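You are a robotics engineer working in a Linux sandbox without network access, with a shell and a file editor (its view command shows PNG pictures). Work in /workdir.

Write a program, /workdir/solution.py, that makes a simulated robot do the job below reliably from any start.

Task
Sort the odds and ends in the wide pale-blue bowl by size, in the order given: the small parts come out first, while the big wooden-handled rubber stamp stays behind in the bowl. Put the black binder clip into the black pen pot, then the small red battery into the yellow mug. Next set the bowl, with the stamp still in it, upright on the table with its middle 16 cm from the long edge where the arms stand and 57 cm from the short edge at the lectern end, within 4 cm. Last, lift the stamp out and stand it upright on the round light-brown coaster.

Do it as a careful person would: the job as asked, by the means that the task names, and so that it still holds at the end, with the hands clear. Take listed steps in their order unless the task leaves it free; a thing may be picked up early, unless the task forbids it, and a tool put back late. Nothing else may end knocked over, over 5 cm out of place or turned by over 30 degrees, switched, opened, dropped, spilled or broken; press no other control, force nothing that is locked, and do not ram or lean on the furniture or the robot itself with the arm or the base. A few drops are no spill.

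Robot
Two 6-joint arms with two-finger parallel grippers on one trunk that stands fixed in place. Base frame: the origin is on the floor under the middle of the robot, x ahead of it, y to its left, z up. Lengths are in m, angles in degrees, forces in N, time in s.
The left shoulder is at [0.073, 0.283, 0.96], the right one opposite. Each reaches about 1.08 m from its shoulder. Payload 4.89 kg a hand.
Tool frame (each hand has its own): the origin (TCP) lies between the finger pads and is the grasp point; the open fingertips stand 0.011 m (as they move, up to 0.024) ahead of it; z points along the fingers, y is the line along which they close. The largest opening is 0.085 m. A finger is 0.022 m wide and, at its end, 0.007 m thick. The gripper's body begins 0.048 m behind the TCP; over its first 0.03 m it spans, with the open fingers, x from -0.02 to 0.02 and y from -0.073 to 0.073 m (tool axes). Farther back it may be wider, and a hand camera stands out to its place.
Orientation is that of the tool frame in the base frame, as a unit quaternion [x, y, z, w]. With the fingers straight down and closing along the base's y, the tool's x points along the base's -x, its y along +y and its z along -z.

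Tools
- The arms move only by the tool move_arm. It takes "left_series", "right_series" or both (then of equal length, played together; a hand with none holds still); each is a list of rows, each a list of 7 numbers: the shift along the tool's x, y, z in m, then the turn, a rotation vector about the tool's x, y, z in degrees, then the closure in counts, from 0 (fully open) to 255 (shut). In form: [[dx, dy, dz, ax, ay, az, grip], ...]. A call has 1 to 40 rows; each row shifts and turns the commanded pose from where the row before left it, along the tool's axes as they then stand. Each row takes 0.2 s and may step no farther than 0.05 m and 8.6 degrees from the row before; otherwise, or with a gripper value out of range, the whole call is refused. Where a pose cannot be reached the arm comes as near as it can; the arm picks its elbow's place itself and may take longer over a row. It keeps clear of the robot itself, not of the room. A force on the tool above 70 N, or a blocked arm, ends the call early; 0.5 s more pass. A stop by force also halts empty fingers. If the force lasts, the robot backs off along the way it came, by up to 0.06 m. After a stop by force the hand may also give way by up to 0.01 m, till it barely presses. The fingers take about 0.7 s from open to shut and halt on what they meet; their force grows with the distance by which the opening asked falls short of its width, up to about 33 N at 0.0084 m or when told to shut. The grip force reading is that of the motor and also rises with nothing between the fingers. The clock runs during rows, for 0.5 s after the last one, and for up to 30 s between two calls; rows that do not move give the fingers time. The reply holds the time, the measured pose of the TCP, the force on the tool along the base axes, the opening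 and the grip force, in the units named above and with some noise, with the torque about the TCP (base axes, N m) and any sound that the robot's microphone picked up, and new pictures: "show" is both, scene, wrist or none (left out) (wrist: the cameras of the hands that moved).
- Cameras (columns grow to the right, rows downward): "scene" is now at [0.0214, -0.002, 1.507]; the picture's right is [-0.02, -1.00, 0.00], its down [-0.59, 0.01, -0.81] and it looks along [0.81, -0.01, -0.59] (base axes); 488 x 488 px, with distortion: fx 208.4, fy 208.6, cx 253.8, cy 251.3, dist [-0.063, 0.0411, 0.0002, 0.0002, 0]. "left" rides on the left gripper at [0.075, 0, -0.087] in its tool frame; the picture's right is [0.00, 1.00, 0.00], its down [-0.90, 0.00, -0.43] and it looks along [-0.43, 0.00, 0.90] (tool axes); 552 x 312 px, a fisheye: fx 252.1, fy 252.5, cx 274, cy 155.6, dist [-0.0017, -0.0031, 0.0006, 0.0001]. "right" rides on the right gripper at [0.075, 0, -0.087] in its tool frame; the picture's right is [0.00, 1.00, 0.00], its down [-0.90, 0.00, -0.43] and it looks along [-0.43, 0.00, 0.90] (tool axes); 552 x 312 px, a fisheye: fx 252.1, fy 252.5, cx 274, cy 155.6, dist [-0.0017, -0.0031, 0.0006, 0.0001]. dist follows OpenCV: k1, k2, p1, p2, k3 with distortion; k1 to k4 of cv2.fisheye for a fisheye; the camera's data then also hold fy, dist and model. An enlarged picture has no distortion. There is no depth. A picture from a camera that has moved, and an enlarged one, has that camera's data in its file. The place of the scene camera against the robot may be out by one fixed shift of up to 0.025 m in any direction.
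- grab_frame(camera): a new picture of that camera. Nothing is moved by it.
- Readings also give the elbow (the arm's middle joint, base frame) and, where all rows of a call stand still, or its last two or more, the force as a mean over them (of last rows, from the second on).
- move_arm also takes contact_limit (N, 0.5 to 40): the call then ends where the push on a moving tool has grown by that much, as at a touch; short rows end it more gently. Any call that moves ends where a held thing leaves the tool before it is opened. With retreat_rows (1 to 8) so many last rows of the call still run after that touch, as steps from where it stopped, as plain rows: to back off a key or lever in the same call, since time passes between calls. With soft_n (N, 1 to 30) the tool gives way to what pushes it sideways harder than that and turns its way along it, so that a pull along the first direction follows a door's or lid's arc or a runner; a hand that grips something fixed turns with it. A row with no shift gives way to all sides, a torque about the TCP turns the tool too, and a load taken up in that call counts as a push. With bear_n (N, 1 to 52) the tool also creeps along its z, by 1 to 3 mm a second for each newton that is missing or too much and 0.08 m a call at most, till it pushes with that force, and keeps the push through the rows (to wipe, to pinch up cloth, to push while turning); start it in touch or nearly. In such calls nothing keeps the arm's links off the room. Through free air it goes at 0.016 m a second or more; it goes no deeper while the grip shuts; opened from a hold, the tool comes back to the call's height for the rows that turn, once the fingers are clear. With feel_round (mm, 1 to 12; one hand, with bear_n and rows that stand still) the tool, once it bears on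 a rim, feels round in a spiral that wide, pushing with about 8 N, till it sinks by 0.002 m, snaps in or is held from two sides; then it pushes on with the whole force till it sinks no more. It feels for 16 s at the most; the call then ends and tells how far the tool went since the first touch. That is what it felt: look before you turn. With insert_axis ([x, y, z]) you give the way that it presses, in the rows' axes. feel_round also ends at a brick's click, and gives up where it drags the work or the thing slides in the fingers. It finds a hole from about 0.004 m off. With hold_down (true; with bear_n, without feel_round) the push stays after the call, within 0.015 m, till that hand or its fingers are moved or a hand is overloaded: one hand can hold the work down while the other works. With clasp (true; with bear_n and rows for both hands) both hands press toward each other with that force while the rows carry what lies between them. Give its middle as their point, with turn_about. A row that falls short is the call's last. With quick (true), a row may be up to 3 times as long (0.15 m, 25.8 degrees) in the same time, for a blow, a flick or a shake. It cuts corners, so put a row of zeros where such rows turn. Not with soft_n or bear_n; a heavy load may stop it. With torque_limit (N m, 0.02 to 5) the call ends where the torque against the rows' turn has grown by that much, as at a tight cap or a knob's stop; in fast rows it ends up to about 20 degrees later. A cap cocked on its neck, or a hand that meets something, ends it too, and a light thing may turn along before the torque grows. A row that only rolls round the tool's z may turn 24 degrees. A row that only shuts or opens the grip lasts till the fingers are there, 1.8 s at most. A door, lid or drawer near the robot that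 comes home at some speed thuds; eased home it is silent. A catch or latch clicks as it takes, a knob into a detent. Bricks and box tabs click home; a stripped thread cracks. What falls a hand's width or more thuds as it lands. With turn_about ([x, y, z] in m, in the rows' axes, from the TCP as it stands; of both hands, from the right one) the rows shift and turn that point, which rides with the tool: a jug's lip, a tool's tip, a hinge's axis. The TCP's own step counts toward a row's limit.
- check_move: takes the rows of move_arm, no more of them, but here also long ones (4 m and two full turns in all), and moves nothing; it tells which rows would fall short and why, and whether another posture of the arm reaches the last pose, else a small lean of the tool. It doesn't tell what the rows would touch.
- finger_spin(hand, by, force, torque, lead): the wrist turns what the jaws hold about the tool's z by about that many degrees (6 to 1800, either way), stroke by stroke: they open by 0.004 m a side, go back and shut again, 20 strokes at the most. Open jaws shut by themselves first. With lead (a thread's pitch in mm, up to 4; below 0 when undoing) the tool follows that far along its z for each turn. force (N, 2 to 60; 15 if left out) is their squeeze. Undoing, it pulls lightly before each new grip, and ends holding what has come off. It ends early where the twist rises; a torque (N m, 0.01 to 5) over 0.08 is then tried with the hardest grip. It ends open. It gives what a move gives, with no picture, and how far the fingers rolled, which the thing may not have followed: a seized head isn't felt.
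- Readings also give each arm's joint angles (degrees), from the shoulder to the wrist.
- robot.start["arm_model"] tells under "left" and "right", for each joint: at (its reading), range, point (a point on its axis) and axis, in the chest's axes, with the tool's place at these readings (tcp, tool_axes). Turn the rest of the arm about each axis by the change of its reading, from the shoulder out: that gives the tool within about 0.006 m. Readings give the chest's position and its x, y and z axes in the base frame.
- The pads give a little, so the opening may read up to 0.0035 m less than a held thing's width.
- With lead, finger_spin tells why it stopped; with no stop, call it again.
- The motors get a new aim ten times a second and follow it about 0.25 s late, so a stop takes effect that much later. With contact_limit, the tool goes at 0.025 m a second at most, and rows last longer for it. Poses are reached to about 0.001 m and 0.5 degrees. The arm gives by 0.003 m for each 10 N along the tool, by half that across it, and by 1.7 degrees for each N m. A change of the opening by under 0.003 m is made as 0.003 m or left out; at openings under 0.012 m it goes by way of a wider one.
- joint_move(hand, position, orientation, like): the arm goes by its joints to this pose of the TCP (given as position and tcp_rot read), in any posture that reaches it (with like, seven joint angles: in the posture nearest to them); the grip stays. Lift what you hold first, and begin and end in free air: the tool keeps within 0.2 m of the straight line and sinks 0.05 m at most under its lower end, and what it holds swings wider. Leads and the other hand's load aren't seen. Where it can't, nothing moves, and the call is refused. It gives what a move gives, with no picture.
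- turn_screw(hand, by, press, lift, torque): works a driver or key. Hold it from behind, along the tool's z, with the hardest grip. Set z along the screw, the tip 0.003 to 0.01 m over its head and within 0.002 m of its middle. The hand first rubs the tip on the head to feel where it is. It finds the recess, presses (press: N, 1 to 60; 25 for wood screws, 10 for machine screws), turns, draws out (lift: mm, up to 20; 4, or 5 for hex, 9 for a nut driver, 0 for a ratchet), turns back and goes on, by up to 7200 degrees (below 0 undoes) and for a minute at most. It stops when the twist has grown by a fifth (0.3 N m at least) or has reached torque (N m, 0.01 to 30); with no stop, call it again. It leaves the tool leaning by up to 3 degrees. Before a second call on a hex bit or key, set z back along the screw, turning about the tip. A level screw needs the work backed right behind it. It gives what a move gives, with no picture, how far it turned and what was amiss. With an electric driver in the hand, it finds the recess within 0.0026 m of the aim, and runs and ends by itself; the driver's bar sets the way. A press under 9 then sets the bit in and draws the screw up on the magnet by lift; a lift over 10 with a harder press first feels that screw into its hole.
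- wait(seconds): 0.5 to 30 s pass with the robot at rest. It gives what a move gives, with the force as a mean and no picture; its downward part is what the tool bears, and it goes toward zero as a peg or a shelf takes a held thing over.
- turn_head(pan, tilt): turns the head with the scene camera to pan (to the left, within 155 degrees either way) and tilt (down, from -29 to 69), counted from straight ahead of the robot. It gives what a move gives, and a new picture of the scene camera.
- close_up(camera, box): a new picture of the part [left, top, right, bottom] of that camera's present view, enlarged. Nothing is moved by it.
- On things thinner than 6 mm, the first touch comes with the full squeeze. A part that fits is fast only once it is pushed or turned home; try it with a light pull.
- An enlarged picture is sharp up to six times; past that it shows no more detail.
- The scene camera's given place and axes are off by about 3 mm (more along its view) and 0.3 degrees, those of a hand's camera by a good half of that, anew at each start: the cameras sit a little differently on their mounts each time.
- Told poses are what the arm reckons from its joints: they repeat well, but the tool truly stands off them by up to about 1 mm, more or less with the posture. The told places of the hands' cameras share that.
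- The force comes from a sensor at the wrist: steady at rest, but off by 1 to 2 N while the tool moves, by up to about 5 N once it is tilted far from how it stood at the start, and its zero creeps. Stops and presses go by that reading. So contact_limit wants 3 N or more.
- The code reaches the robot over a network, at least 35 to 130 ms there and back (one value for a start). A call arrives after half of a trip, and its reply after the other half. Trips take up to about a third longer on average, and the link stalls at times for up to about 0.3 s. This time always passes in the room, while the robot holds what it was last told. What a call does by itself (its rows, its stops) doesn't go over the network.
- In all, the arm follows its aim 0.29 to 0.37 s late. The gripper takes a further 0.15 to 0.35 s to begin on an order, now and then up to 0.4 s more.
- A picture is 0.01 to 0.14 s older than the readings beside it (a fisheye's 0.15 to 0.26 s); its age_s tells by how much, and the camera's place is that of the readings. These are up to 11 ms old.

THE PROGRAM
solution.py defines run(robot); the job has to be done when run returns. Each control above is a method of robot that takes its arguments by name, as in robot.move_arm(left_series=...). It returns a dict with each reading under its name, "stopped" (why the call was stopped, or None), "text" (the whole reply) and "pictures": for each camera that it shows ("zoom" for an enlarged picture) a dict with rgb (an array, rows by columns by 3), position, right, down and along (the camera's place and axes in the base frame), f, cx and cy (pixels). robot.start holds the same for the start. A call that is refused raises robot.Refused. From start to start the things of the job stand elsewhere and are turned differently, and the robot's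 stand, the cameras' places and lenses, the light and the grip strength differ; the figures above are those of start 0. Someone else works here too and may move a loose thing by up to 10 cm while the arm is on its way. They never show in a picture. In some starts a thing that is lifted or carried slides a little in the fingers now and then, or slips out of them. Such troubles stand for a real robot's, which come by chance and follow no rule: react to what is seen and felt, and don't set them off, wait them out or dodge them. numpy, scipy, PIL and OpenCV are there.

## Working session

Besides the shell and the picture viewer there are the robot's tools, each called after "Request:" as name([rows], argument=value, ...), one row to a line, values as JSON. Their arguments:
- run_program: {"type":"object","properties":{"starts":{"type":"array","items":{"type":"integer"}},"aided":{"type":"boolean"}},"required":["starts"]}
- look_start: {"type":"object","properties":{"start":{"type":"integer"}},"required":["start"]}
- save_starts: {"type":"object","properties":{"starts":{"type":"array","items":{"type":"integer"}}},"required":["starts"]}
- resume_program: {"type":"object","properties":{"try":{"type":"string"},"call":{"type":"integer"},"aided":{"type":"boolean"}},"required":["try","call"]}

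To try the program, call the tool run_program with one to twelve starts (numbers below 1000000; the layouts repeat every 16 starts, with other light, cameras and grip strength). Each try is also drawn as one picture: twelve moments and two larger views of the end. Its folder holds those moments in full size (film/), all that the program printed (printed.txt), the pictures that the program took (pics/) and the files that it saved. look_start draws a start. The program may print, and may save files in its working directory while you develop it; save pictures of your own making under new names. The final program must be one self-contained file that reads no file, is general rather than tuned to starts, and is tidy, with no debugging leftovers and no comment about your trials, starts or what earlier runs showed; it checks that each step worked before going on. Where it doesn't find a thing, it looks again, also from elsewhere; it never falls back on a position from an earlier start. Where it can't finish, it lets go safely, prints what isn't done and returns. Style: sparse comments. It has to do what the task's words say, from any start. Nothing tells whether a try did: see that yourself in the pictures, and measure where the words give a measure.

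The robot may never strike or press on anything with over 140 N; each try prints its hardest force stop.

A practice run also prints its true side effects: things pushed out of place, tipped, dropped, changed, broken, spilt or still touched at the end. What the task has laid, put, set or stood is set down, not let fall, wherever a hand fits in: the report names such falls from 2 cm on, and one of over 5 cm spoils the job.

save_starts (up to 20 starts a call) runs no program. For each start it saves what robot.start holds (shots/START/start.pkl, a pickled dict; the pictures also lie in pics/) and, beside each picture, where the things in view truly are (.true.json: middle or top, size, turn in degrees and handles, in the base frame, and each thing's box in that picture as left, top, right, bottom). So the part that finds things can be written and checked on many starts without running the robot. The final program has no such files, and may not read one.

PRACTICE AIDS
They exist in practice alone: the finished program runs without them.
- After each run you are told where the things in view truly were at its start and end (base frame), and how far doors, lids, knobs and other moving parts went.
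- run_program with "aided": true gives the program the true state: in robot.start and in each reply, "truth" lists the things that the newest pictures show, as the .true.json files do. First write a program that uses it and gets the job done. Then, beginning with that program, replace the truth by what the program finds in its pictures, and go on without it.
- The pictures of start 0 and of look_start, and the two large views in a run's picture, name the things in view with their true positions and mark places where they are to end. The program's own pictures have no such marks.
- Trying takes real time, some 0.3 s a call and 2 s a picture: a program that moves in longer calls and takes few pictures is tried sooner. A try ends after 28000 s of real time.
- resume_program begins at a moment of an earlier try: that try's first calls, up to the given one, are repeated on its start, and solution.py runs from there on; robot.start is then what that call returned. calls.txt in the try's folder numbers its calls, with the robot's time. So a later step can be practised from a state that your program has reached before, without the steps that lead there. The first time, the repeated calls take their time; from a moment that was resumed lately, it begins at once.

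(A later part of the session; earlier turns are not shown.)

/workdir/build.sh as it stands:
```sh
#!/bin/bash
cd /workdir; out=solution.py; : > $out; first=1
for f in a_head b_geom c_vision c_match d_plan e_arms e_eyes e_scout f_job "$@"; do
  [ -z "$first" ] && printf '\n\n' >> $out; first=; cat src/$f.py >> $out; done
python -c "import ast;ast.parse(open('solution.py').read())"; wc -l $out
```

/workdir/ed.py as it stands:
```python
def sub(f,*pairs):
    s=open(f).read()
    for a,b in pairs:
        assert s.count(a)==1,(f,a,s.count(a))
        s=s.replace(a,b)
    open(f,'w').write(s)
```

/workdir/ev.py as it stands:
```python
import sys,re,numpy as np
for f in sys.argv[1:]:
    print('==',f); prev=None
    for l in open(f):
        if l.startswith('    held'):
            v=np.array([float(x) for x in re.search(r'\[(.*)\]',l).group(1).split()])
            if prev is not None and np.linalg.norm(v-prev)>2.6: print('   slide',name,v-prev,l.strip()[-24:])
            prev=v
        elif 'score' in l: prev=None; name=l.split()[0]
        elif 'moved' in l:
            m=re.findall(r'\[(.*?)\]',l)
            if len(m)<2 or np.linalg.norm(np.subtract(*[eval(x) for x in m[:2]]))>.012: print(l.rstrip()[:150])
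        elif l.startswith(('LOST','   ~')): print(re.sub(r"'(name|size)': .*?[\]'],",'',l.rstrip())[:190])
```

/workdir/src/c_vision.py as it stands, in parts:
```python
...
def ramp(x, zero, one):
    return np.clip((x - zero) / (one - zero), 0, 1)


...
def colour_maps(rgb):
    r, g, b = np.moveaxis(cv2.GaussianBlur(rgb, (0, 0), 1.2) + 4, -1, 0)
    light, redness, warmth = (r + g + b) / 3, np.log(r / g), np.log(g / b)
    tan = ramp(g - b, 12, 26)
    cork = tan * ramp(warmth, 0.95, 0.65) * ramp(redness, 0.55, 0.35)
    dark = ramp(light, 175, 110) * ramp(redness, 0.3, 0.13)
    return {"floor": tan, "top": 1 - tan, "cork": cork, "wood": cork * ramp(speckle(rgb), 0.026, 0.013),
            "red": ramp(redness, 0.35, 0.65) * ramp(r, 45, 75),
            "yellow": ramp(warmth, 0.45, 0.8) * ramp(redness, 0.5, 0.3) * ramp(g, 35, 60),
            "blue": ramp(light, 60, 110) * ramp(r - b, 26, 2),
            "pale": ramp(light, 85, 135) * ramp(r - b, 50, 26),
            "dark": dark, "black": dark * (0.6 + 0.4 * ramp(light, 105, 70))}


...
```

```bash
cd /workdir && cat src/e_arms.py src/f_job.py
```

```text
# ---------------------------------------------------------------- the arms

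Load = namedtuple("Load", "name held gap")


class Setback(Exception):
    """A step went amiss and can be tried again."""


class Lost(Setback):
    """The held thing has left the fingers; its name and its last pose are given."""


class Arms:
    def __init__(self, robot):
        self.robot, self.state = robot, robot.start
        self.grip = {hand: 0 for hand in SIDE}
        self.load = {hand: None for hand in SIDE}

    def pose(self, hand):
        return Pose(np.array(self.state[hand + "_position"], float),
                    Rotation.from_quat(self.state[hand + "_tcp_rot"]).as_matrix())

    def gap(self, hand):
        return self.state[hand + "_finger_gap"]

    def balls(self, hand):
        load = self.load[hand]
        return with_load(self.gap(hand), load.name, load.held) if load else hand_balls(self.gap(hand))

    def send(self, hand, rows, **options):
        self.state = self.robot.move_arm(**{hand + "_series": rows}, **options)
        load, stopped = self.load[hand], self.state["stopped"]
        if load and (self.gap(hand) < 0.3 * load.gap or "left the tool" in (stopped or "")):
            self.load[hand] = None
            raise Lost(load.name, compose(self.pose(hand), load.held))
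        return stopped

    def follow(self, hand, corners, step=0.04, degrees=8.0, **options):
        """Moves through the corners with soft ends; tells why it was stopped, if it was."""
        here = self.pose(hand)
        way = route(hand, [here, *corners], step / 8, degrees / 8)
        marks, n = [0], len(way.p)
        while marks[-1] < n:
            left = n - marks[-1]
            marks.append(marks[-1] + min(left, 8, 3 * len(marks), max(2, left // 2)))
        rows = []
        for i in marks[1:]:
            to = pick_out(way, i - 1)
            move = compose(inverse(here), to)
            rotation = Rotation.from_matrix(move.R).as_rotvec(degrees=True)
            rows.append([*move.p.tolist(), *rotation.tolist(), self.grip[hand]])
            here = to
        if not options:
            rows.append([0.0] * 6 + [self.grip[hand]])
        for i in range(0, len(rows), 40):
            stopped = self.send(hand, rows[i:i + 40], **options)
            if stopped:
                return stopped
        return None

    def feel(self, hand, goal, limit=4.0):
        """Moves slowly to the goal; true if it touched something on the way."""
        return bool(self.follow(hand, [goal], 0.016, contact_limit=limit))

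    def travel(self, hand, goal, things, heights=(HEADROOM, 0.2), step=0.04):
        for _ in range(3):
            here = self.pose(hand)
            off = norm(goal.p - here.p), Rotation.from_matrix(here.R.T @ goal.R).magnitude()
            if off[0] < 0.002 and off[1] < 0.015:
                return True
            near = off[0] < 0.07 and off[1] < 0.6
            corners = plan_route(hand, here, goal, self.balls(hand), things, (0.0, *heights) if near else heights)
            self.follow(hand, corners[1:], step)
        return norm(goal.p - self.pose(hand).p) < 0.004

    def open(self, hand, gap):
        self.load[hand] = None
        self.grip[hand] = int(np.clip(round(SHUT * (1 - gap / WIDE_OPEN)), 0, SHUT))
        self.send(hand, [[0.0] * 6 + [self.grip[hand]]])

    def shut(self, hand, width):
        """Closes in small steps, so as not to flick the thing, and then with full force."""
        steps = range(self.grip[hand] + 11, int(SHUT * (1 - (width - 0.004) / WIDE_OPEN)), 11)
        counts = [c for c in steps if c < SHUT - 10]
        self.grip[hand] = SHUT
        self.send(hand, [[0.0] * 6 + [c] for c in counts + [SHUT] * 4])
# ---------------------------------------------------------------- the job

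STEPS = {"clip": "the binder clip is not in the pen pot", "battery": "the battery is not in the mug",
         "bowl": "the bowl is not in its place", "stamp": "the stamp does not stand on the coaster"}
DETOUR = {"pot": "bowl", "mug": "bowl", "coaster": "spare"}
CARRY_HEIGHTS = {"clip": (0.12, 0.17), "battery": (0.12, 0.17),
                 "bowl": (0.03, 0.06, 0.125, 0.17), "stamp": (0.04, 0.06, 0.095, 0.13, 0.17)}
LIFT = {"bowl": 0.03, "stamp": 0.04}
YAWS = turn(Z, np.arange(0, 360, 10.0))
TRIES = 9


class Job:
    def __init__(self, robot):
        self.arms = Arms(robot)
        self.scout = Scout(robot, self.arms)
        self.things = self.scout.things
        self.finished, self.missed, self.pushed = set(), [], []
        self.grasp = self.way_out = self.doubted = self.spare = None

    def work(self):
        self.scout.survey()
        for name in [*STEPS, "bowl"]:
            self.see_to(name)
            if name == "battery":
                self.spare = self.things["bowl"].p

    def see_to(self, name):
        """Looks, and acts, until the thing is seen to be where it belongs."""
        if name not in self.finished:
            self.look_ahead(name)
        self.finished.discard(name)
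        for attempt in range(TRIES + 1):
            self.locate(name)
            strayed = name == "bowl" and "stamp" not in self.finished and not self.scout.is_in("stamp", "bowl")
            if self.in_place(name) and not strayed:
                self.finished.add(name)
                return
            if attempt == TRIES:
                raise Stuck(f"the {name} could not be moved")
            if name == "stamp" and not self.bowl_stayed():
                self.see_to("bowl")
            elif strayed:
                self.bring("stamp", "bowl")
            else:
                self.bring(name, TARGET[name])

    def goal(self):
        return apply(self.scout.table, np.array([[FROM_LONG_EDGE, -FROM_SHORT_EDGE, 0]]))[0]

    def in_place(self, name):
        pose = self.things[name]
        if name == "bowl":
            return apart(pose.p, self.goal()) < 0.028
        if name == "stamp":
            return angle(pose.R[:, 2], Z) < 10 and apart(pose.p, self.things["coaster"].p) < 0.022
        return self.scout.is_in(name, TARGET[name])

    def bowl_stayed(self):
        if not self.scout.is_in("stamp", "bowl"):
            self.scout.find_round(self.hand_for("bowl"), "bowl")
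        return self.in_place("bowl")

    def hand_for(self, name):
        ends = [self.things[n].p for n in (name if name in self.things else "bowl", TARGET[name]) if n in self.things]
        return nearer_hand(np.mean(ends if len(ends) == 2 else [*ends, self.goal()], 0))

    def look_ahead(self, name):
        if name == "bowl":
            picture = self.scout.look(self.hand_for(name), self.goal(), 0.34, 0.22)
            for other in self.things.keys() & set(TARGET.values()):
                self.scout.notice(other, picture, self.things[other].p, 0.11)
        else:
            self.scout.find_round(self.hand_for(name), TARGET[name])

    def locate(self, name):
        hand = self.hand_for(name)
        if name != "bowl":
            self.scout.find_small(hand, name)
        elif "stamp" in self.finished:
            self.scout.find_round(hand, name)
        else:
            inside = self.scout.is_in("stamp", "bowl")
            self.scout.find_small(hand, "stamp")
            if not inside:
                self.scout.find_round(hand, name)

    def aim(self, name, target):
        if target in ("pot", "mug"):
            return Aim(target, None, 0, 0)
        if target == "table":
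            poses = spread(disc(self.goal(), 0.02, 0.01), UPRIGHT[None])
            return Aim(target, poses, 250 * apart(poses.p, self.goal()), 0.03)
        if target == "spare":
            return self.righting
        floor = on_table(self.things[target].p, ROUND[target].floor)
        if target == "coaster":
            return Aim(target, spread(floor[None], YAWS), 0, 0.034)
        poses = lying(name, disc(floor, 0.025, 0.025), resting(name))
        return Aim(target, poses, angle(poses.R[..., 2], Z) / 30, 0.09)

    @cached_property
    def righting(self):
        """A fallen stamp is stood up where the bowl was, or first laid there so that it can be."""
        upright = Aim("spare", spread(self.spare[None], YAWS), 0, 0.04)
        laid = lying("stamp", self.spare[None], resting("stamp")[::2])
        laid = pick_out(laid, laid.R[:, 2, 2] < 0.5)
        onward = [self.choose("stamp", upright, {**self.things, "stamp": pose})[0] for pose in map(Pose, *laid)]
        poses = Pose(*map(np.concatenate, zip(upright.poses, laid, Pose(laid.p, laid.R @ turn(Z, 180.0)))))
        return Aim("spare", poses, np.concatenate([np.zeros(len(YAWS)), 13 - np.array(onward * 2)]), 0.04)

    def choose(self, name, aim, things):
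        """The grasp that is best both for taking the thing and for putting it down, after its score."""
        best, first, ways = (-np.inf, None), self.hand_for(name), pinches(name, things[name])
        strange = apart(things[name].p, self.spare) if aim.target == "spare" else 0  # unknown things may stand near
        for hand in sorted(SIDE, key=lambda other: other != first):
            for grasp in plan_grasps(hand, name, things, ways, 500 if aim.poses else 6, self.missed):
                if aim.poses and grasp.score + BEST_PLACE - np.min(aim.costs) <= best[0]:
                    break
                place = plan_placing(name, grasp, compose(inverse(grasp.pose), things[name]), things, aim)
                if place:
                    risk = 2 * (hand != first) + strange * max(angle(grasp.pose.R[:, 2], -Z) - 15, 0) / 2
                    risk += Rotation.from_matrix(grasp.pose.R.T @ place.pose.R).magnitude() / 3
                    best = max(best, (grasp.score + place.score - risk, grasp), key=lambda choice: choice[0])
        return best

    def plan(self, name, target):
        """The aim and the grasp; what lies awkwardly is first put where it can be taken anew."""
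        fallen = target == "coaster" and angle(self.things[name].R[:, 2], Z) > 20
        aim = self.aim(name, "spare" if fallen else target)
        _, grasp = self.choose(name, aim, self.things)
        if aim.target in DETOUR and (not grasp or grasp.score < 0):
            detour = self.aim(name, DETOUR[aim.target])
            _, other = self.choose(name, detour, self.things)
            if other and (not grasp or other.score > grasp.score + 3):
                return detour, other
        return aim, grasp

    def way_to_free(self, name, grasp):
        """A nudge, if a small thing lies too close to a wall or to the stamp to be taken well."""
        misses = sum(norm(pose.p - self.things[name].p) < 0.04 for pose in self.missed)
        if name in ("bowl", "stamp") or (grasp and grasp.score > 1 + 2 * misses):
            return None
        movable = self.scout.within("bowl") if self.scout.is_in(name, "bowl") else [name]
        options = [nudge for thing in movable for nudge in nudges(thing, self.things, self.scout.on_top, self.pushed)]
        nudge = plan_nudge(self.hand_for(name), name, self.things, options)
        return nudge if nudge and (not grasp or nudge.score > grasp.score - 2 * misses) else None

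    def bring(self, name, target):
        aim, grasp = self.plan(name, target)
        nudge = self.way_to_free(name, grasp)
        self.grasp = nudge.press if nudge else grasp
        try:
            if nudge:
                (self.move_aside if nudge.name == "stamp" else self.push)(nudge)
            elif grasp:
                self.take(name, grasp, 0.091 if name == "stamp" and self.scout.is_in(name, "bowl") else LIFT.get(name))
                self.deliver(name, aim, grasp)
        except Lost as lost:
            self.fell(*lost.args)
        except Setback:
            pass
        self.back_off()

    def fell(self, name, pose):
        self.scout.put(name, Pose(on_table(pose.p), UPRIGHT if name == "bowl" else pose.R))

    def unmoved(self, hand, names):
        """Whether the hand, from where it is, sees the things where they were."""
        first = names[0]
        picture = self.scout.eyes.from_hand(hand, middle_of(first, self.things[first]), 0.1)
        unsure = 0.004 * (self.scout.eyes.error[hand] is None)
        for name in names:
            pose = self.things[name]
            fit = self.scout.eyes.fit_near(name, self.scout.clear_view(name, picture), pose)
            there = credible(name, fit, 0.7) if name in SOLID else fit.outline > 0.32
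            if not there or apart(fit.pose.p, pose.p) > (0.003 if name in SOLID else 0.005) + unsure:
                return False
        return True

    def approach(self, name, grasp):
        hand, pose = grasp.hand, self.things[name]
        self.arms.open(hand, grasp.gap)
        if not self.scout.go(hand, grasp.hover):
            self.missed.append(grasp.pose)
            raise Setback
        confirmed = self.doubted is not None and norm(self.doubted.p - pose.p) < 0.003
        if not confirmed and not self.unmoved(hand, ["bowl", name] if self.scout.is_in(name, "bowl") else [name]):
            self.doubted = pose
            raise Setback
        self.way_out = grasp.hover

    def move_aside(self, nudge):
        """Shifts the stamp within the bowl, just clear of its floor."""
        grasp, self.missed = nudge.press, []
        self.take(nudge.name, grasp, nudge.lift)
        there = compose(nudge.motion, grasp.pose)
        self.arms.feel(grasp.hand, shifted(there, nudge.lift * Z))
        self.set_down(grasp, there)

    def push(self, nudge):
        arms, name, press, hand = self.arms, nudge.name, nudge.press, nudge.press.hand
        self.approach(name, press)
        self.missed, self.pushed = [], [*self.pushed, press.pose]
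        arms.feel(hand, shifted(press.pose, 0.006 * press.pose.R[:, 2]), 3.0)
        if norm(arms.pose(hand).p - press.pose.p) < 0.01:
            arms.follow(hand, [shifted(arms.pose(hand), nudge.lift * Z)])
            end = compose(nudge.motion, arms.pose(hand))
            arms.feel(hand, shifted(end, 0.004 * unit(end.p - arms.pose(hand).p)), 8.0)
            self.things[name] = compose(nudge.motion, self.things[name])
            self.way_out = compose(compose(arms.pose(hand), inverse(press.pose)), press.hover)

    def take(self, name, grasp, lift):
        arms, hand, pose = self.arms, grasp.hand, self.things[name]
        self.approach(name, grasp)
        arms.feel(hand, grasp.pose)
        if norm(arms.pose(hand).p - grasp.pose.p) < 0.003:
            arms.shut(hand, grasp.width)
            if max(0.0015, 0.8 * grasp.width - 0.003) < arms.gap(hand) < grasp.width + 0.004:
                arms.load[hand] = Load(name, compose(inverse(arms.pose(hand)), pose), arms.gap(hand))
                arms.follow(hand, [shifted(grasp.pose, lift * Z) if lift else grasp.hover], 0.02)
                self.way_out = None
                return
        self.missed.append(grasp.pose)
        raise Setback

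    def carry(self, hand, goal):
        """Slowly and no higher than need be: past the bowl's rim, the stamp comes down to the table at once."""
        name, held, _ = self.arms.load[hand]
        here, bowl, heights = self.arms.pose(hand), self.things["bowl"].p, CARRY_HEIGHTS[name]
        stamp, things = compose(here, held), self.scout.obstacles(hand)
        leaving = name == "stamp" and stamp.R[2, 2] > 0.9 and apart(here.p, bowl) < 0.08 and apart(goal.p, bowl) > 0.2
        for veer in (0.0, 20.0, -20.0, 40.0, -40.0) if leaving else ():
            outside = on_table(bowl + 0.145 * turn(Z, veer) @ unit(on_table(goal.p) - bowl), heights[0])
            low = shifted(here, outside - stamp.p)
            room = min(clearance(low, self.arms.balls(hand), things), wrist_clearance(hand, low, things))
            if room > 0.018 and posture(hand, low).slack > 0:
                self.scout.go(hand, low, heights[2:], 0.022)
                break
        return self.scout.go(hand, goal, heights, 0.022)

    def deliver(self, name, aim, grasp):
        hand, target = grasp.hand, aim.target
        sure = target not in ROUND
        if name == "stamp":
            self.scout.look_at_load(hand)
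        for _ in range(4):
            place = plan_placing(name, grasp, self.arms.load[hand].held, self.things, aim)
            if not place or not self.carry(hand, place.hover):
                return
            if sure or self.unmoved(hand, [target]):
                if self.set_down(grasp, place.pose) if aim.poses else self.insert(grasp, place):
                    return
                self.arms.follow(hand, [place.hover], 0.02)
            if target in ROUND:
                before = self.things[target]
                self.scout.find_round(hand, target)
                aim, sure = self.aim(name, target), apart(self.things[target].p, before.p) < 0.004

    def insert(self, grasp, place):
        self.way_out = place.hover
        self.grasp = grasp._replace(gap=grasp.width + RELEASE)  # wider, the fingers would jam
        self.arms.feel(grasp.hand, place.pose, 3.0)
        if norm(self.arms.pose(grasp.hand).p - place.pose.p) > 0.012:
            return False
        self.release(grasp.hand, self.grasp.gap)
        return True

    def set_down(self, grasp, pose):
        """Lowers the thing until it is borne; it may hang lower in the fingers than it did."""
        arms, hand, name = self.arms, grasp.hand, self.arms.load[grasp.hand].name
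        for _ in range(4):
            before = arms.pose(hand).p[2]
            touched = arms.feel(hand, shifted(pose, -0.025 * Z), 3.5)
            now = arms.pose(hand).p[2]
            if not touched or now < pose.p[2] + 0.004 or before - now < 0.002:
                break
        if now > pose.p[2] + 0.034:
            return False
        self.way_out = withdrawn(name, arms.pose(hand), hand_balls(grasp.gap))
        self.release(hand, grasp.gap)
        return True

    def release(self, hand, gap):
        load = self.arms.load[hand]
        pose = compose(self.arms.pose(hand), load.held)
        self.arms.open(hand, gap)
        self.scout.put(load.name, Pose(on_table(pose.p), UPRIGHT) if load.name == "bowl" else pose)

    def back_off(self):
        """Puts back what is still held, and takes the hand out of the way."""
        if not self.grasp:
            return
        grasp, hand = self.grasp, self.grasp.hand
        if self.arms.load[hand]:
            try:
                self.carry(hand, shifted(grasp.pose, 0.04 * Z))
                self.set_down(grasp, grasp.pose)
            except Lost as lost:
                self.fell(*lost.args)
        if self.arms.grip[hand] == SHUT:
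            self.arms.open(hand, grasp.gap)
        if self.way_out:
            self.arms.follow(hand, [self.way_out], 0.02)
        self.arms.open(hand, WIDE_OPEN)
        self.grasp = self.way_out = None


def run(robot):
    job = Job(robot)
    try:
        job.work()
    except Exception as trouble:  # whatever stops the job, nothing may stay in the hands
        print(f"Stopped: {trouble}.")
        job.back_off()
    for hand in SIDE:
        job.scout.park(hand)
    left = [text for name, text in STEPS.items() if name not in job.finished]
    print("Not done: " + "; ".join(left) + "." if left else "All done.")
```

```bash
cd /workdir && cat > /tmp/e1.py <<'E'
import ed
ed.sub('src/c_vision.py',
('''    dark = ramp(light, 175, 110) * ramp(redness, 0.3, 0.13)
''','''    grey = ramp(redness, 0.3, 0.13)
'''),
('''            "dark": dark, "black": dark * (0.6 + 0.4 * ramp(light, 105, 70))}''',
'''            "dark": grey * ramp(light, 195, 125),
            "black": grey * ramp(light, 175, 110) * (0.6 + 0.4 * ramp(light, 105, 70))}'''))
E
PYTHONPATH=. python /tmp/e1.py && ./build.sh && time PYTHONPATH=.:$PYTHONPATH timeout 560 python t45.py
```

```text
1714 solution.py
scene gains [1.01395238 1.         0.99414285] [0.03315544 0.         0.02599503] [0.96100003 1.         0.92699999] [1.14199996 1.         1.04200006]
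S-bowl 42 least (0.28, 0.55) outline [0.43 0.45 0.48 0.58] colour before [0.72 0.79 0.83 0.89] after [0.8  0.81 0.83 0.89]
S-coaster 42 least (0.3, 0.7) outline [0.41 0.41 0.43 0.5 ] colour before [0.77 0.77 0.84 0.94] after [0.78 0.78 0.85 0.94]
S-mug 62 least (0.25, 0.55) outline [0.32 0.35 0.39 0.49] colour before [0.69 0.72 0.81 0.92] after [0.82 0.84 0.85 0.91]
S-pot 60 least (0.38, 0.5) outline [0.46 0.55 0.58 0.64] colour before [0.91 0.94 0.96 0.98] after [0.94 0.95 0.96 0.98]
battery 110 least (0.3, 0.3) outline [0.28 0.51 0.59 0.67] colour before [0.24 0.43 0.5  0.62] after [0.26 0.43 0.5  0.62]
bowl 176 least (0.28, 0.55) outline [0.48 0.52 0.54 0.58] colour before [0.7  0.78 1.   1.  ] after [0.72 0.98 1.   1.  ]
clip 65 least (0.36, 0.42) outline [0.12 0.28 0.43 0.58] colour before [0.42 0.49 0.7  0.7 ] after [0.42 0.49 0.7  0.7 ]
coaster 73 least (0.3, 0.7) outline [0.74 0.83 0.93 0.97] colour before [0.93 0.95 0.98 1.  ] after [0.94 0.97 0.98 1.  ]
mug 87 least (0.25, 0.55) outline [0.46 0.55 0.66 0.76] colour before [0.28 0.4  0.84 0.97] after [0.84 0.91 0.95 0.97]
pot 95 least (0.38, 0.5) outline [0.67 0.68 0.79 0.89] colour before [0.72 0.87 0.92 1.  ] after [0.71 0.85 0.94 1.  ]
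stamp 187 least (0.2, 0.57) outline [0.38 0.39 0.42 0.49] colour before [0.53 0.64 0.76 0.9 ] after [0.64 0.66 0.76 0.89]
table 84 least (0.35, 0.65) outline [0.63 0.66 0.7  0.82] colour before [0.64 0.65 0.67 0.84] after [0.63 0.66 0.67 0.84]
real	2m2.281s
user	2m55.388s
sys	0m2.058s
```

```bash
cd /workdir && ./build.sh dev_log
```

```text
1810 solution.py
```

Request:
run_program(starts=[49,113,121,118,63,58], aided=true)

```text
start 49: the program ran to its end; ended at 336 s after 133 calls; force stops 0; side effects: none; picture: runs/032_start49/film.png
truly, at the start (base frame, m): binder clip middle [0.85, 0.038, 0.762], turned -1.0 degrees; pen pot middle [0.936, 0.223, 0.799], turned -140.0 degrees; rechargeable cell middle [0.841, -0.016, 0.761], turned 0.0 degrees; mug middle [0.777, -0.301, 0.797], turned -142.0 degrees; rinsing bowl middle [0.85, 0.0, 0.783], turned 0.0 degrees; meeting table top [0.94, -0.243, 0.75], turned 0.0 degrees; rubber stamp middle [0.881, -0.005, 0.792], turned 0.0 degrees; coaster middle [1.032, 0.036, 0.753], turned 173.0 degrees; tall glass middle [0.93, -0.25, 0.825], turned 0.0 degrees; water glass middle [0.71, 0.43, 0.81], turned 0.0 degrees
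truly, at the end (base frame, m): binder clip middle [0.93, 0.229, 0.762], turned 22.0 degrees; pen pot middle [0.935, 0.222, 0.799], turned -141.0 degrees; rechargeable cell middle [0.791, -0.291, 0.764], turned -170.0 degrees; mug middle [0.777, -0.301, 0.797], turned -142.0 degrees; rinsing bowl middle [0.739, 0.216, 0.783], turned -6.0 degrees; meeting table top [0.94, -0.243, 0.75], turned 0.0 degrees; rubber stamp middle [1.032, 0.035, 0.794], turned 10.0 degrees; coaster middle [1.032, 0.036, 0.753], turned 173.0 degrees; water glass middle [0.71, 0.43, 0.81], turned 0.0 degrees
truly, parts that move: phone stopwatch key slides from 0 (shut) to 1 (open) mm: -0 at the start, -0 to -0 on the way, -0 at the end; speech length dial turns from 0 (shut) to 180 (open) degrees: 0 at the start, 0 to 0 on the way, 0 at the end; reset key slides from 0 (shut) to 2 (open) mm: -0 at the start, -0 to -0 on the way, -0 at the end; timer power switch slides from 0 (shut) to 12 (open) mm: 0 at the start, 0 to 0 on the way, 0 at the end
All done.

start 113: the program ran to its end; ended at 257 s after 106 calls; force stops 0; side effects: none; picture: runs/032_start113/film.png
truly, at the start (base frame, m): binder clip middle [0.85, 0.038, 0.762], turned -1.0 degrees; pen pot middle [0.936, 0.223, 0.799], turned -140.0 degrees; rechargeable cell middle [0.841, -0.016, 0.761], turned 0.0 degrees; mug middle [0.777, -0.301, 0.797], turned -142.0 degrees; rinsing bowl middle [0.85, 0.0, 0.783], turned 0.0 degrees; meeting table top [0.94, -0.243, 0.75], turned 0.0 degrees; rubber stamp middle [0.881, -0.005, 0.792], turned 0.0 degrees; coaster middle [1.032, 0.036, 0.753], turned 173.0 degrees
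truly, at the end (base frame, m): binder clip middle [0.933, 0.228, 0.762], turned 20.0 degrees; pen pot middle [0.936, 0.223, 0.799], turned -140.0 degrees; mug middle [0.777, -0.301, 0.797], turned -142.0 degrees; rinsing bowl middle [0.737, 0.214, 0.783], turned 1.0 degrees; meeting table top [0.94, -0.243, 0.75], turned 0.0 degrees; rubber stamp middle [1.03, 0.036, 0.794], turned 100.0 degrees; coaster middle [1.032, 0.036, 0.753], turned 173.0 degrees; water glass middle [0.71, 0.43, 0.81], turned 0.0 degrees
truly, parts that move: phone stopwatch key slides from 0 (shut) to 1 (open) mm: -0 at the start, -0 to -0 on the way, -0 at the end; speech length dial turns from 0 (shut) to 180 (open) degrees: 0 at the start, 0 to 0 on the way, 0 at the end; start and stop key slides from 0 (shut) to 2 (open) mm: -0 at the start, -0 to -0 on the way, -0 at the end; timer power switch slides from 0 (shut) to 12 (open) mm: 0 at the start, 0 to 0 on the way, 0 at the end
All done.

start 121: the program ran to its end; ended at 252 s after 109 calls; force stops 0; side effects: none; picture: runs/032_start121/film.png
truly, at the start (base frame, m): binder clip middle [0.85, 0.038, 0.762], turned -1.0 degrees; pen pot middle [0.952, 0.395, 0.799], turned -69.0 degrees; rechargeable cell middle [0.841, -0.016, 0.761], turned 0.0 degrees; mug middle [0.745, -0.168, 0.797], turned 115.0 degrees; rinsing bowl middle [0.85, 0.0, 0.783], turned 0.0 degrees; meeting table top [0.94, -0.243, 0.75], turned 0.0 degrees; rubber stamp middle [0.881, -0.005, 0.792], turned 0.0 degrees; coaster middle [0.94, 0.157, 0.753], turned 8.0 degrees; tall glass middle [0.93, -0.25, 0.825], turned 0.0 degrees; water glass middle [0.71, 0.43, 0.81], turned 0.0 degrees; orange-ringed microphone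 middle [0.9, -0.487, 0.772], turned 90.0 degrees
truly, at the end (base frame, m): binder clip middle [0.949, 0.401, 0.762], turned 37.0 degrees; pen pot middle [0.952, 0.395, 0.799], turned -69.0 degrees; mug middle [0.744, -0.168, 0.797], turned 115.0 degrees; rinsing bowl middle [0.736, 0.215, 0.783], turned -3.0 degrees; meeting table top [0.94, -0.243, 0.75], turned 0.0 degrees; rubber stamp middle [0.94, 0.155, 0.794], turned -30.0 degrees; coaster middle [0.94, 0.157, 0.753], turned 8.0 degrees; water glass middle [0.71, 0.43, 0.81], turned 0.0 degrees
truly, parts that move: phone stopwatch key slides from 0 (shut) to 1 (open) mm: -0 at the start, -0 to -0 on the way, -0 at the end; speech length dial turns from 0 (shut) to 180 (open) degrees: 0 at the start, 0 to 0 on the way, 0 at the end; start and stop key slides from 0 (shut) to 2 (open) mm: -0 at the start, -0 to -0 on the way, -0 at the end; timer power switch slides from 0 (shut) to 12 (open) mm: 0 at the start, 0 to 0 on the way, 0 at the end; reset key slides from 0 (shut) to 2 (open) mm: -0 at the start, -0 to -0 on the way, -0 at the end
All done.

start 118: the program ran to its end; ended at 301 s after 130 calls; force stops 0; side effects: none; picture: runs/032_start118/film.png
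truly, at the start (base frame, m): binder clip middle [0.85, 0.088, 0.762], turned -1.0 degrees; pen pot middle [0.92, 0.419, 0.799], turned 22.0 degrees; rechargeable cell middle [0.841, 0.034, 0.761], turned 0.0 degrees; mug middle [0.634, -0.315, 0.797], turned -11.0 degrees; rinsing bowl middle [0.85, 0.05, 0.783], turned 0.0 degrees; meeting table top [0.94, -0.192, 0.75], turned 0.0 degrees; rubber stamp middle [0.881, 0.045, 0.792], turned 0.0 degrees; coaster middle [1.021, 0.105, 0.753], turned -41.0 degrees; water glass middle [0.71, 0.48, 0.81], turned 0.0 degrees
truly, at the end (base frame, m): binder clip middle [0.92, 0.426, 0.762], turned 34.0 degrees; pen pot middle [0.92, 0.419, 0.799], turned 22.0 degrees; rechargeable cell middle [0.625, -0.319, 0.764], turned -26.0 degrees; mug middle [0.633, -0.315, 0.797], turned -11.0 degrees; rinsing bowl middle [0.744, 0.26, 0.783], turned -4.0 degrees; meeting table top [0.94, -0.192, 0.75], turned 0.0 degrees; rubber stamp middle [1.025, 0.106, 0.794], turned 31.0 degrees; coaster middle [1.021, 0.105, 0.753], turned -42.0 degrees; water glass middle [0.71, 0.48, 0.81], turned 0.0 degrees
truly, parts that move: phone stopwatch key slides from 0 (shut) to 1 (open) mm: -0 at the start, -0 to -0 on the way, -0 at the end; speech length dial turns from 0 (shut) to 180 (open) degrees: 0 at the start, 0 to 0 on the way, 0 at the end; timer power switch slides from 0 (shut) to 12 (open) mm: 0 at the start, 0 to 0 on the way, 0 at the end
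All done.

start 63: the program ran to its end; ended at 283 s after 119 calls; force stops 0; side effects: none; picture: runs/032_start63/film.png
truly, at the start (base frame, m): binder clip middle [0.8, 0.088, 0.762], turned -1.0 degrees; pen pot middle [0.804, 0.435, 0.799], turned -146.0 degrees; rechargeable cell middle [0.791, 0.034, 0.761], turned 0.0 degrees; mug middle [0.581, -0.283, 0.797], turned -159.0 degrees; rinsing bowl middle [0.8, 0.05, 0.783], turned 0.0 degrees; meeting table top [0.89, -0.192, 0.75], turned 0.0 degrees; rubber stamp middle [0.831, 0.045, 0.792], turned 0.0 degrees; coaster middle [0.98, 0.197, 0.753], turned -59.0 degrees; water glass middle [0.66, 0.48, 0.81], turned 0.0 degrees
truly, at the end (base frame, m): binder clip middle [0.803, 0.434, 0.762], turned 31.0 degrees; pen pot middle [0.803, 0.434, 0.799], turned -147.0 degrees; rechargeable cell middle [0.597, -0.28, 0.764], turned 172.0 degrees; mug middle [0.581, -0.283, 0.797], turned -159.0 degrees; rinsing bowl middle [0.693, 0.261, 0.783], turned -1.0 degrees; meeting table top [0.89, -0.192, 0.75], turned 0.0 degrees; rubber stamp middle [0.98, 0.194, 0.794], turned -20.0 degrees; coaster middle [0.98, 0.197, 0.753], turned -59.0 degrees; water glass middle [0.66, 0.48, 0.81], turned 0.0 degrees; agenda middle [0.66, 0.632, 0.75], its own corners [[0.562, 0.549, 0.751], [0.771, 0.567, 0.75], [0.758, 0.715, 0.75], [0.549, 0.697, 0.75]], 100% lying open
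truly, parts that move: phone stopwatch key slides from 0 (shut) to 1 (open) mm: -0 at the start, -0 to -0 on the way, -0 at the end; speech length dial turns from 0 (shut) to 180 (open) degrees: 0 at the start, 0 to 0 on the way, 0 at the end; start and stop key slides from 0 (shut) to 2 (open) mm: -0 at the start, -0 to -0 on the way, -0 at the end; timer power switch slides from 0 (shut) to 12 (open) mm: 0 at the start, 0 to 0 on the way, 0 at the end
All done.

start 58: the program ran to its end; ended at 251 s after 104 calls; force stops 0; side effects: none; picture: runs/032_start58/film.png
truly, at the start (base frame, m): binder clip middle [0.8, 0.088, 0.762], turned -1.0 degrees; pen pot middle [0.871, 0.413, 0.799], turned -19.0 degrees; rechargeable cell middle [0.791, 0.034, 0.761], turned 0.0 degrees; mug middle [0.654, -0.33, 0.797], turned 77.0 degrees; rinsing bowl middle [0.8, 0.05, 0.783], turned 0.0 degrees; meeting table top [0.89, -0.192, 0.75], turned 0.0 degrees; rubber stamp middle [0.831, 0.045, 0.792], turned 0.0 degrees; coaster middle [0.966, 0.086, 0.753], turned 0.0 degrees; water glass middle [0.66, 0.48, 0.81], turned 0.0 degrees
truly, at the end (base frame, m): binder clip middle [0.872, 0.421, 0.762], turned 20.0 degrees; pen pot middle [0.871, 0.413, 0.799], turned -19.0 degrees; rechargeable cell middle [0.645, -0.345, 0.764], turned -30.0 degrees; mug middle [0.654, -0.33, 0.797], turned 77.0 degrees; rinsing bowl middle [0.694, 0.261, 0.783], turned -3.0 degrees; meeting table top [0.89, -0.192, 0.75], turned 0.0 degrees; rubber stamp middle [0.966, 0.086, 0.794], turned 0.0 degrees; coaster middle [0.966, 0.086, 0.753], turned 0.0 degrees; water glass middle [0.66, 0.48, 0.81], turned 0.0 degrees; agenda middle [0.66, 0.632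, 0.75], its own corners [[0.562, 0.549, 0.751], [0.771, 0.567, 0.75], [0.758, 0.715, 0.75], [0.549, 0.697, 0.75]], 100% lying open
truly, parts that move: phone stopwatch key slides from 0 (shut) to 1 (open) mm: -0 at the start, -0 to -0 on the way, -0 at the end; speech length dial turns from 0 (shut) to 180 (open) degrees: 0 at the start, 0 to 0 on the way, 0 at the end; start and stop key slides from 0 (shut) to 2 (open) mm: -0 at the start, -0 to -0 on the way, -0 at the end; reset key slides from 0 (shut) to 2 (open) mm: -0 at the start, -0 to -0 on the way, -0 at the end; timer power switch slides from 0 (shut) to 12 (open) mm: 0 at the start, 0 to 0 on the way, 0 at the end
All done.
```

```bash
cd /workdir && for s in 49 118 63; do echo == $s; PYTHONPATH=.:$PYTHONPATH python ev.py runs/032_start$s/out.txt | cut -c1-200 | head -90; done
```

```text
== 49
== runs/032_start49/out.txt
 48.6 #19 unmoved left
   ~ truth clip [0.851, 0.038, 0.762] -> [0.851, 0.052, 0.861] -1.0 0 call 23
   ~ truth clip [0.851, 0.052, 0.861] -> [0.933, 0.225, 0.879] 30.0 2 call 24
 62.3 #24 unmoved left
   ~ truth clip [0.933, 0.225, 0.879] -> [0.933, 0.225, 0.814] 30.0 2 call 26
   ~ truth clip [0.933, 0.225, 0.814] -> [0.93, 0.229, 0.762] 22.0 0 call 27
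106.1 #41 unmoved right
   ~ truth battery [0.841, -0.016, 0.761] -> [0.814, -0.032, 0.761] -155.0 90 call 45
   ~ stopped 45 stopped in row 6 (right hand): the held thing left the tool; the commanded pose is now the measured one
157.3 #56 unmoved left
   ~ stopped 58 stopped in row 9 (left hand): the force on the tool changed by as much as was asked; the commanded pose now li
   ~ truth battery [0.814, -0.032, 0.761] -> [0.822, 0.016, 0.761] -155.0 90 call 60
195.0 #69 unmoved right
   ~ truth battery [0.822, 0.017, 0.761] -> [0.822, 0.016, 0.859] -155.0 90 call 73
   ~ truth battery [0.822, 0.016, 0.859] -> [0.79, -0.288, 0.876] -170.0 90 call 74
209.8 #74 unmoved right
   ~ truth battery [0.79, -0.288, 0.876] -> [0.79, -0.287, 0.808] -171.0 90 call 76
   ~ truth battery [0.79, -0.287, 0.808] -> [0.791, -0.291, 0.764] -170.0 90 call 77
246.8 #91 unmoved left
   ~ truth bowl [0.849, 0.0, 0.783] -> [0.848, 0.001, 0.813] -5.0 1 call 95
   ~ truth stamp [0.88, -0.005, 0.793] -> [0.878, -0.007, 0.824] -6.0 1 call 95
   ~ truth bowl [0.848, 0.001, 0.813] -> [0.739, 0.216, 0.811] -6.0 0 call 96
   ~ truth stamp [0.878, -0.007, 0.824] -> [0.768, 0.204, 0.82] -10.0 0 call 96
   ~ truth bowl [0.739, 0.216, 0.811] -> [0.739, 0.216, 0.783] -6.0 0 call 97
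   ~ truth stamp [0.768, 0.204, 0.82] -> [0.768, 0.205, 0.793] -10.0 0 call 97
   ~ stopped 97 stopped in row 4 (left hand): the force on the tool changed by as much as was asked; the commanded pose now li
294.3 #112 unmoved left
   ~ truth stamp [0.767, 0.204, 0.793] -> [0.767, 0.203, 0.884] -10.0 1 call 116
   ~ truth stamp [0.767, 0.203, 0.884] -> [0.863, 0.14, 0.834] -10.0 0 call 118
   ~ truth stamp [0.863, 0.14, 0.834] -> [1.032, 0.036, 0.83] 10.0 1 call 119
310.3 #119 unmoved left
   ~ truth stamp [1.032, 0.036, 0.83] -> [1.032, 0.035, 0.795] 10.0 1 call 121
   ~ stopped 121 stopped in row 4 (left hand): the force on the tool changed by as much as was asked; the commanded pose now li
== 118
== runs/032_start118/out.txt
 51.0 #20 unmoved left
   ~ truth clip [0.85, 0.089, 0.762] -> [0.85, 0.094, 0.86] 0.0 0 call 24
   ~ truth clip [0.85, 0.094, 0.86] -> [0.918, 0.425, 0.881] 30.0 4 call 25
   ~ truth clip [0.918, 0.425, 0.881] -> [0.918, 0.425, 0.884] 30.0 4 call 26
 67.7 #26 unmoved left
   ~ truth clip [0.918, 0.425, 0.884] -> [0.917, 0.424, 0.815] 30.0 4 call 28
   ~ truth clip [0.917, 0.424, 0.815] -> [0.92, 0.426, 0.762] 34.0 0 call 29
108.2 #42 unmoved right
   ~ truth battery [0.84, 0.035, 0.761] -> [0.841, 0.027, 0.86] -1.0 90 call 46
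   ~ truth battery [0.841, 0.027, 0.86] -> [0.759, 0.012, 0.757] -19.0 90 call 47
   ~ stopped 47 stopped in row 16 (right hand): the held thing left the tool; the commanded pose is now the measured one
   ~ 47 heard: thud
159.0 #67 unmoved right
   ~ truth battery [0.759, 0.012, 0.757] -> [0.748, -0.023, 0.86] -18.0 90 call 71
   ~ truth battery [0.748, -0.023, 0.86] -> [0.616, -0.306, 0.885] -23.0 62 call 72
174.5 #72 unmoved right
   ~ truth battery [0.616, -0.306, 0.885] -> [0.617, -0.306, 0.799] -23.0 62 call 74
   ~ truth battery [0.617, -0.306, 0.799] -> [0.625, -0.319, 0.764] -26.0 90 call 75
208.3 #88 unmoved left
   ~ truth bowl [0.85, 0.05, 0.783] -> [0.854, 0.047, 0.783] -4.0 0 call 91
   ~ truth stamp [0.881, 0.045, 0.792] -> [0.884, 0.041, 0.793] 1.0 0 call 91
   ~ truth bowl [0.854, 0.047, 0.783] -> [0.854, 0.048, 0.813] -3.0 0 call 92
   ~ truth stamp [0.884, 0.041, 0.793] -> [0.884, 0.042, 0.823] 1.0 0 call 92
   ~ truth bowl [0.854, 0.048, 0.813] -> [0.744, 0.261, 0.812] -4.0 0 call 93
   ~ truth stamp [0.884, 0.042, 0.823] -> [0.775, 0.256, 0.821] 1.0 0 call 93
   ~ truth bowl [0.744, 0.261, 0.812] -> [0.745, 0.26, 0.783] -4.0 0 call 94
   ~ truth stamp [0.775, 0.256, 0.821] -> [0.775, 0.254, 0.793] 1.0 0 call 94
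   ~ stopped 94 stopped in row 4 (left hand): the force on the tool changed by as much as was asked; the commanded pose now li
257.3 #109 unmoved left
   ~ truth stamp [0.775, 0.255, 0.793] -> [0.774, 0.255, 0.865] 2.0 6 call 113
   ~ truth stamp [0.774, 0.255, 0.865] -> [0.87, 0.189, 0.832] 2.0 6 call 115
   ~ truth stamp [0.87, 0.189, 0.832] -> [1.022, 0.107, 0.833] 30.0 6 call 116
272.5 #116 unmoved left
   ~ truth stamp [1.022, 0.107, 0.833] -> [1.022, 0.106, 0.797] 30.0 5 call 118
   ~ stopped 118 stopped in row 4 (left hand): the force on the tool changed by as much as was asked; the commanded pose now li
   ~ truth stamp [1.022, 0.106, 0.797] -> [1.025, 0.106, 0.794] 31.0 0 call 119
== 63
== runs/032_start63/out.txt
 52.0 #19 unmoved left
   ~ truth clip [0.799, 0.087, 0.762] -> [0.8, 0.101, 0.861] 0.0 0 call 23
   ~ truth clip [0.8, 0.101, 0.861] -> [0.8, 0.44, 0.885] 30.0 8 call 24
 67.5 #24 unmoved left
   ~ truth clip [0.8, 0.44, 0.885] -> [0.8, 0.439, 0.815] 30.0 8 call 26
   ~ truth clip [0.8, 0.439, 0.815] -> [0.803, 0.434, 0.762] 31.0 0 call 27
109.5 #41 unmoved right
   ~ truth battery [0.79, 0.034, 0.761] -> [0.778, 0.02, 0.761] -173.0 90 call 45
   ~ stopped 45 stopped in row 6 (right hand): the held thing left the tool; the commanded pose is now the measured one
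137.3 #54 unmoved right
   ~ truth battery [0.777, 0.019, 0.761] -> [0.8, 0.01, 0.859] -171.0 89 call 58
   ~ truth battery [0.8, 0.01, 0.859] -> [0.599, -0.273, 0.88] 164.0 98 call 59
152.7 #59 unmoved right
   ~ truth battery [0.599, -0.273, 0.88] -> [0.599, -0.273, 0.803] 164.0 98 call 61
   ~ truth battery [0.599, -0.273, 0.803] -> [0.597, -0.28, 0.764] 172.0 90 call 62
186.2 #75 unmoved left
   ~ truth bowl [0.799, 0.049, 0.783] -> [0.802, 0.043, 0.784] -4.0 1 call 78
   ~ truth stamp [0.83, 0.044, 0.792] -> [0.833, 0.036, 0.793] -6.0 1 call 78
   ~ truth bowl [0.802, 0.043, 0.784] -> [0.802, 0.043, 0.813] -4.0 1 call 79
   ~ truth stamp [0.833, 0.036, 0.793] -> [0.833, 0.037, 0.823] -6.0 1 call 79
   ~ truth bowl [0.802, 0.043, 0.813] -> [0.695, 0.261, 0.81] -4.0 4 call 80
   ~ truth stamp [0.833, 0.037, 0.823] -> [0.727, 0.254, 0.818] -5.0 4 call 80
   ~ truth bowl [0.695, 0.261, 0.81] -> [0.694, 0.262, 0.787] -3.0 4 call 81
   ~ truth stamp [0.727, 0.254, 0.818] -> [0.726, 0.255, 0.795] -4.0 4 call 81
   ~ stopped 81 stopped in row 3 (left hand): the force on the tool changed by as much as was asked; the commanded pose now li
   ~ stopped 82 stopped in row 2 (left hand): the force on the tool changed by as much as was asked; the commanded pose now li
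   ~ truth bowl [0.694, 0.261, 0.787] -> [0.693, 0.261, 0.783] -1.0 0 call 83
   ~ truth stamp [0.726, 0.255, 0.795] -> [0.723, 0.257, 0.792] -2.0 0 call 83
236.0 #97 unmoved left
   ~ truth stamp [0.723, 0.255, 0.793] -> [0.723, 0.256, 0.884] -2.0 0 call 101
   ~ truth stamp [0.723, 0.256, 0.884] -> [0.833, 0.227, 0.829] -2.0 1 call 103
   ~ truth stamp [0.833, 0.227, 0.829] -> [0.98, 0.194, 0.828] -20.0 0 call 104
251.6 #104 unmoved left
   ~ truth stamp [0.98, 0.194, 0.828] -> [0.98, 0.194, 0.794] -20.0 0 call 106
   ~ stopped 106 stopped in row 4 (left hand): the force on the tool changed by as much as was asked; the commanded pose now li
```

```bash
cd /workdir && ./build.sh && awk 'length>120' solution.py | wc -l && grep -n "#" solution.py | cut -c1-150; grep -n "truth\|open(\"\|pickle\|imwrite\|print(" solution.py; python -m pyflakes solution.py 2>&1 | head; cp solution.py /tmp/final_v2.py; rm -rf /tmp/src_v2; cp -r src /tmp/src_v2
```

```text
1714 solution.py
0
31:    "tall glass": Round(0.055, 0.160, 0.025, 0.055, 0.0),  # the glasses with a margin, as they are only to be avoided
34:# Rounded boxes (middle, half size of the core, radius) in mm, in each thing's own frame.
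41:HANDLE = (57, 0, 52), (11, 3, 24), 8  # the mug's
43:# The stamp's block: closing axis, width, and where (x, y, z in mm) the pads may take it.
48:# ---------------------------------------------------------------- geometry
259:# ---------------------------------------------------------------- pictures
368:# ---------------------------------------------------------------- what the things look like
372:# For full marks, the needed share of a thing's outline has to be in view, and plenty of its colour has to show.
422:LOOP = np.array([(11.4, 9.5, 0), (5.3, 14.5, 0), (6.3, 35.5, 0), (3, 39.3, 0)])  # one half of the clip's
423:EDGES = np.array([(0, -0.7, 0), (0, 0, 0), (0.5, 0, 0)])  # of the table, from its near corner at the lectern end
457:# ---------------------------------------------------------------- matching
657:# ---------------------------------------------------------------- planning
659:Pinch = namedtuple("Pinch", "width gap give tips z y cost")  # give: how far the fingertips may stay short
661:Aim = namedtuple("Aim", "target poses costs rise")  # without poses, the thing goes into a narrow vessel
663:Touch = namedtuple("Touch", "ways toward lift cost")  # lift: after the fingertips have met the thing or the floor
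668:HEADROOM = 0.16  # where nothing is known, what is this high above the table passes over glasses and the like
798:            height = floor + (0.009 if normal @ pose.R[:, 1] > 0.9 else 0.002)  # in front, above the loop
1003:# ---------------------------------------------------------------- the arms
1092:# ---------------------------------------------------------------- the eyes
1154:# ---------------------------------------------------------------- finding things
1160:STRAY = {"clip": 0.2, "battery": 0.65, "stamp": 0.4}  # how far from where it was last known a thing can have got
1396:# ---------------------------------------------------------------- the job
1510:        strange = apart(things[name].p, self.spare) if aim.target == "spare" else 0  # unknown things may stand near
1657:        self.grasp = grasp._replace(gap=grasp.width + RELEASE)  # wider, the fingers would jam
1708:    except Exception as trouble:  # whatever stops the job, nothing may stay in the hands
1709:        print(f"Stopped: {trouble}.")
1714:    print("Not done: " + "; ".join(left) + "." if left else "All done.")
python3.13: No module named pyflakes
```

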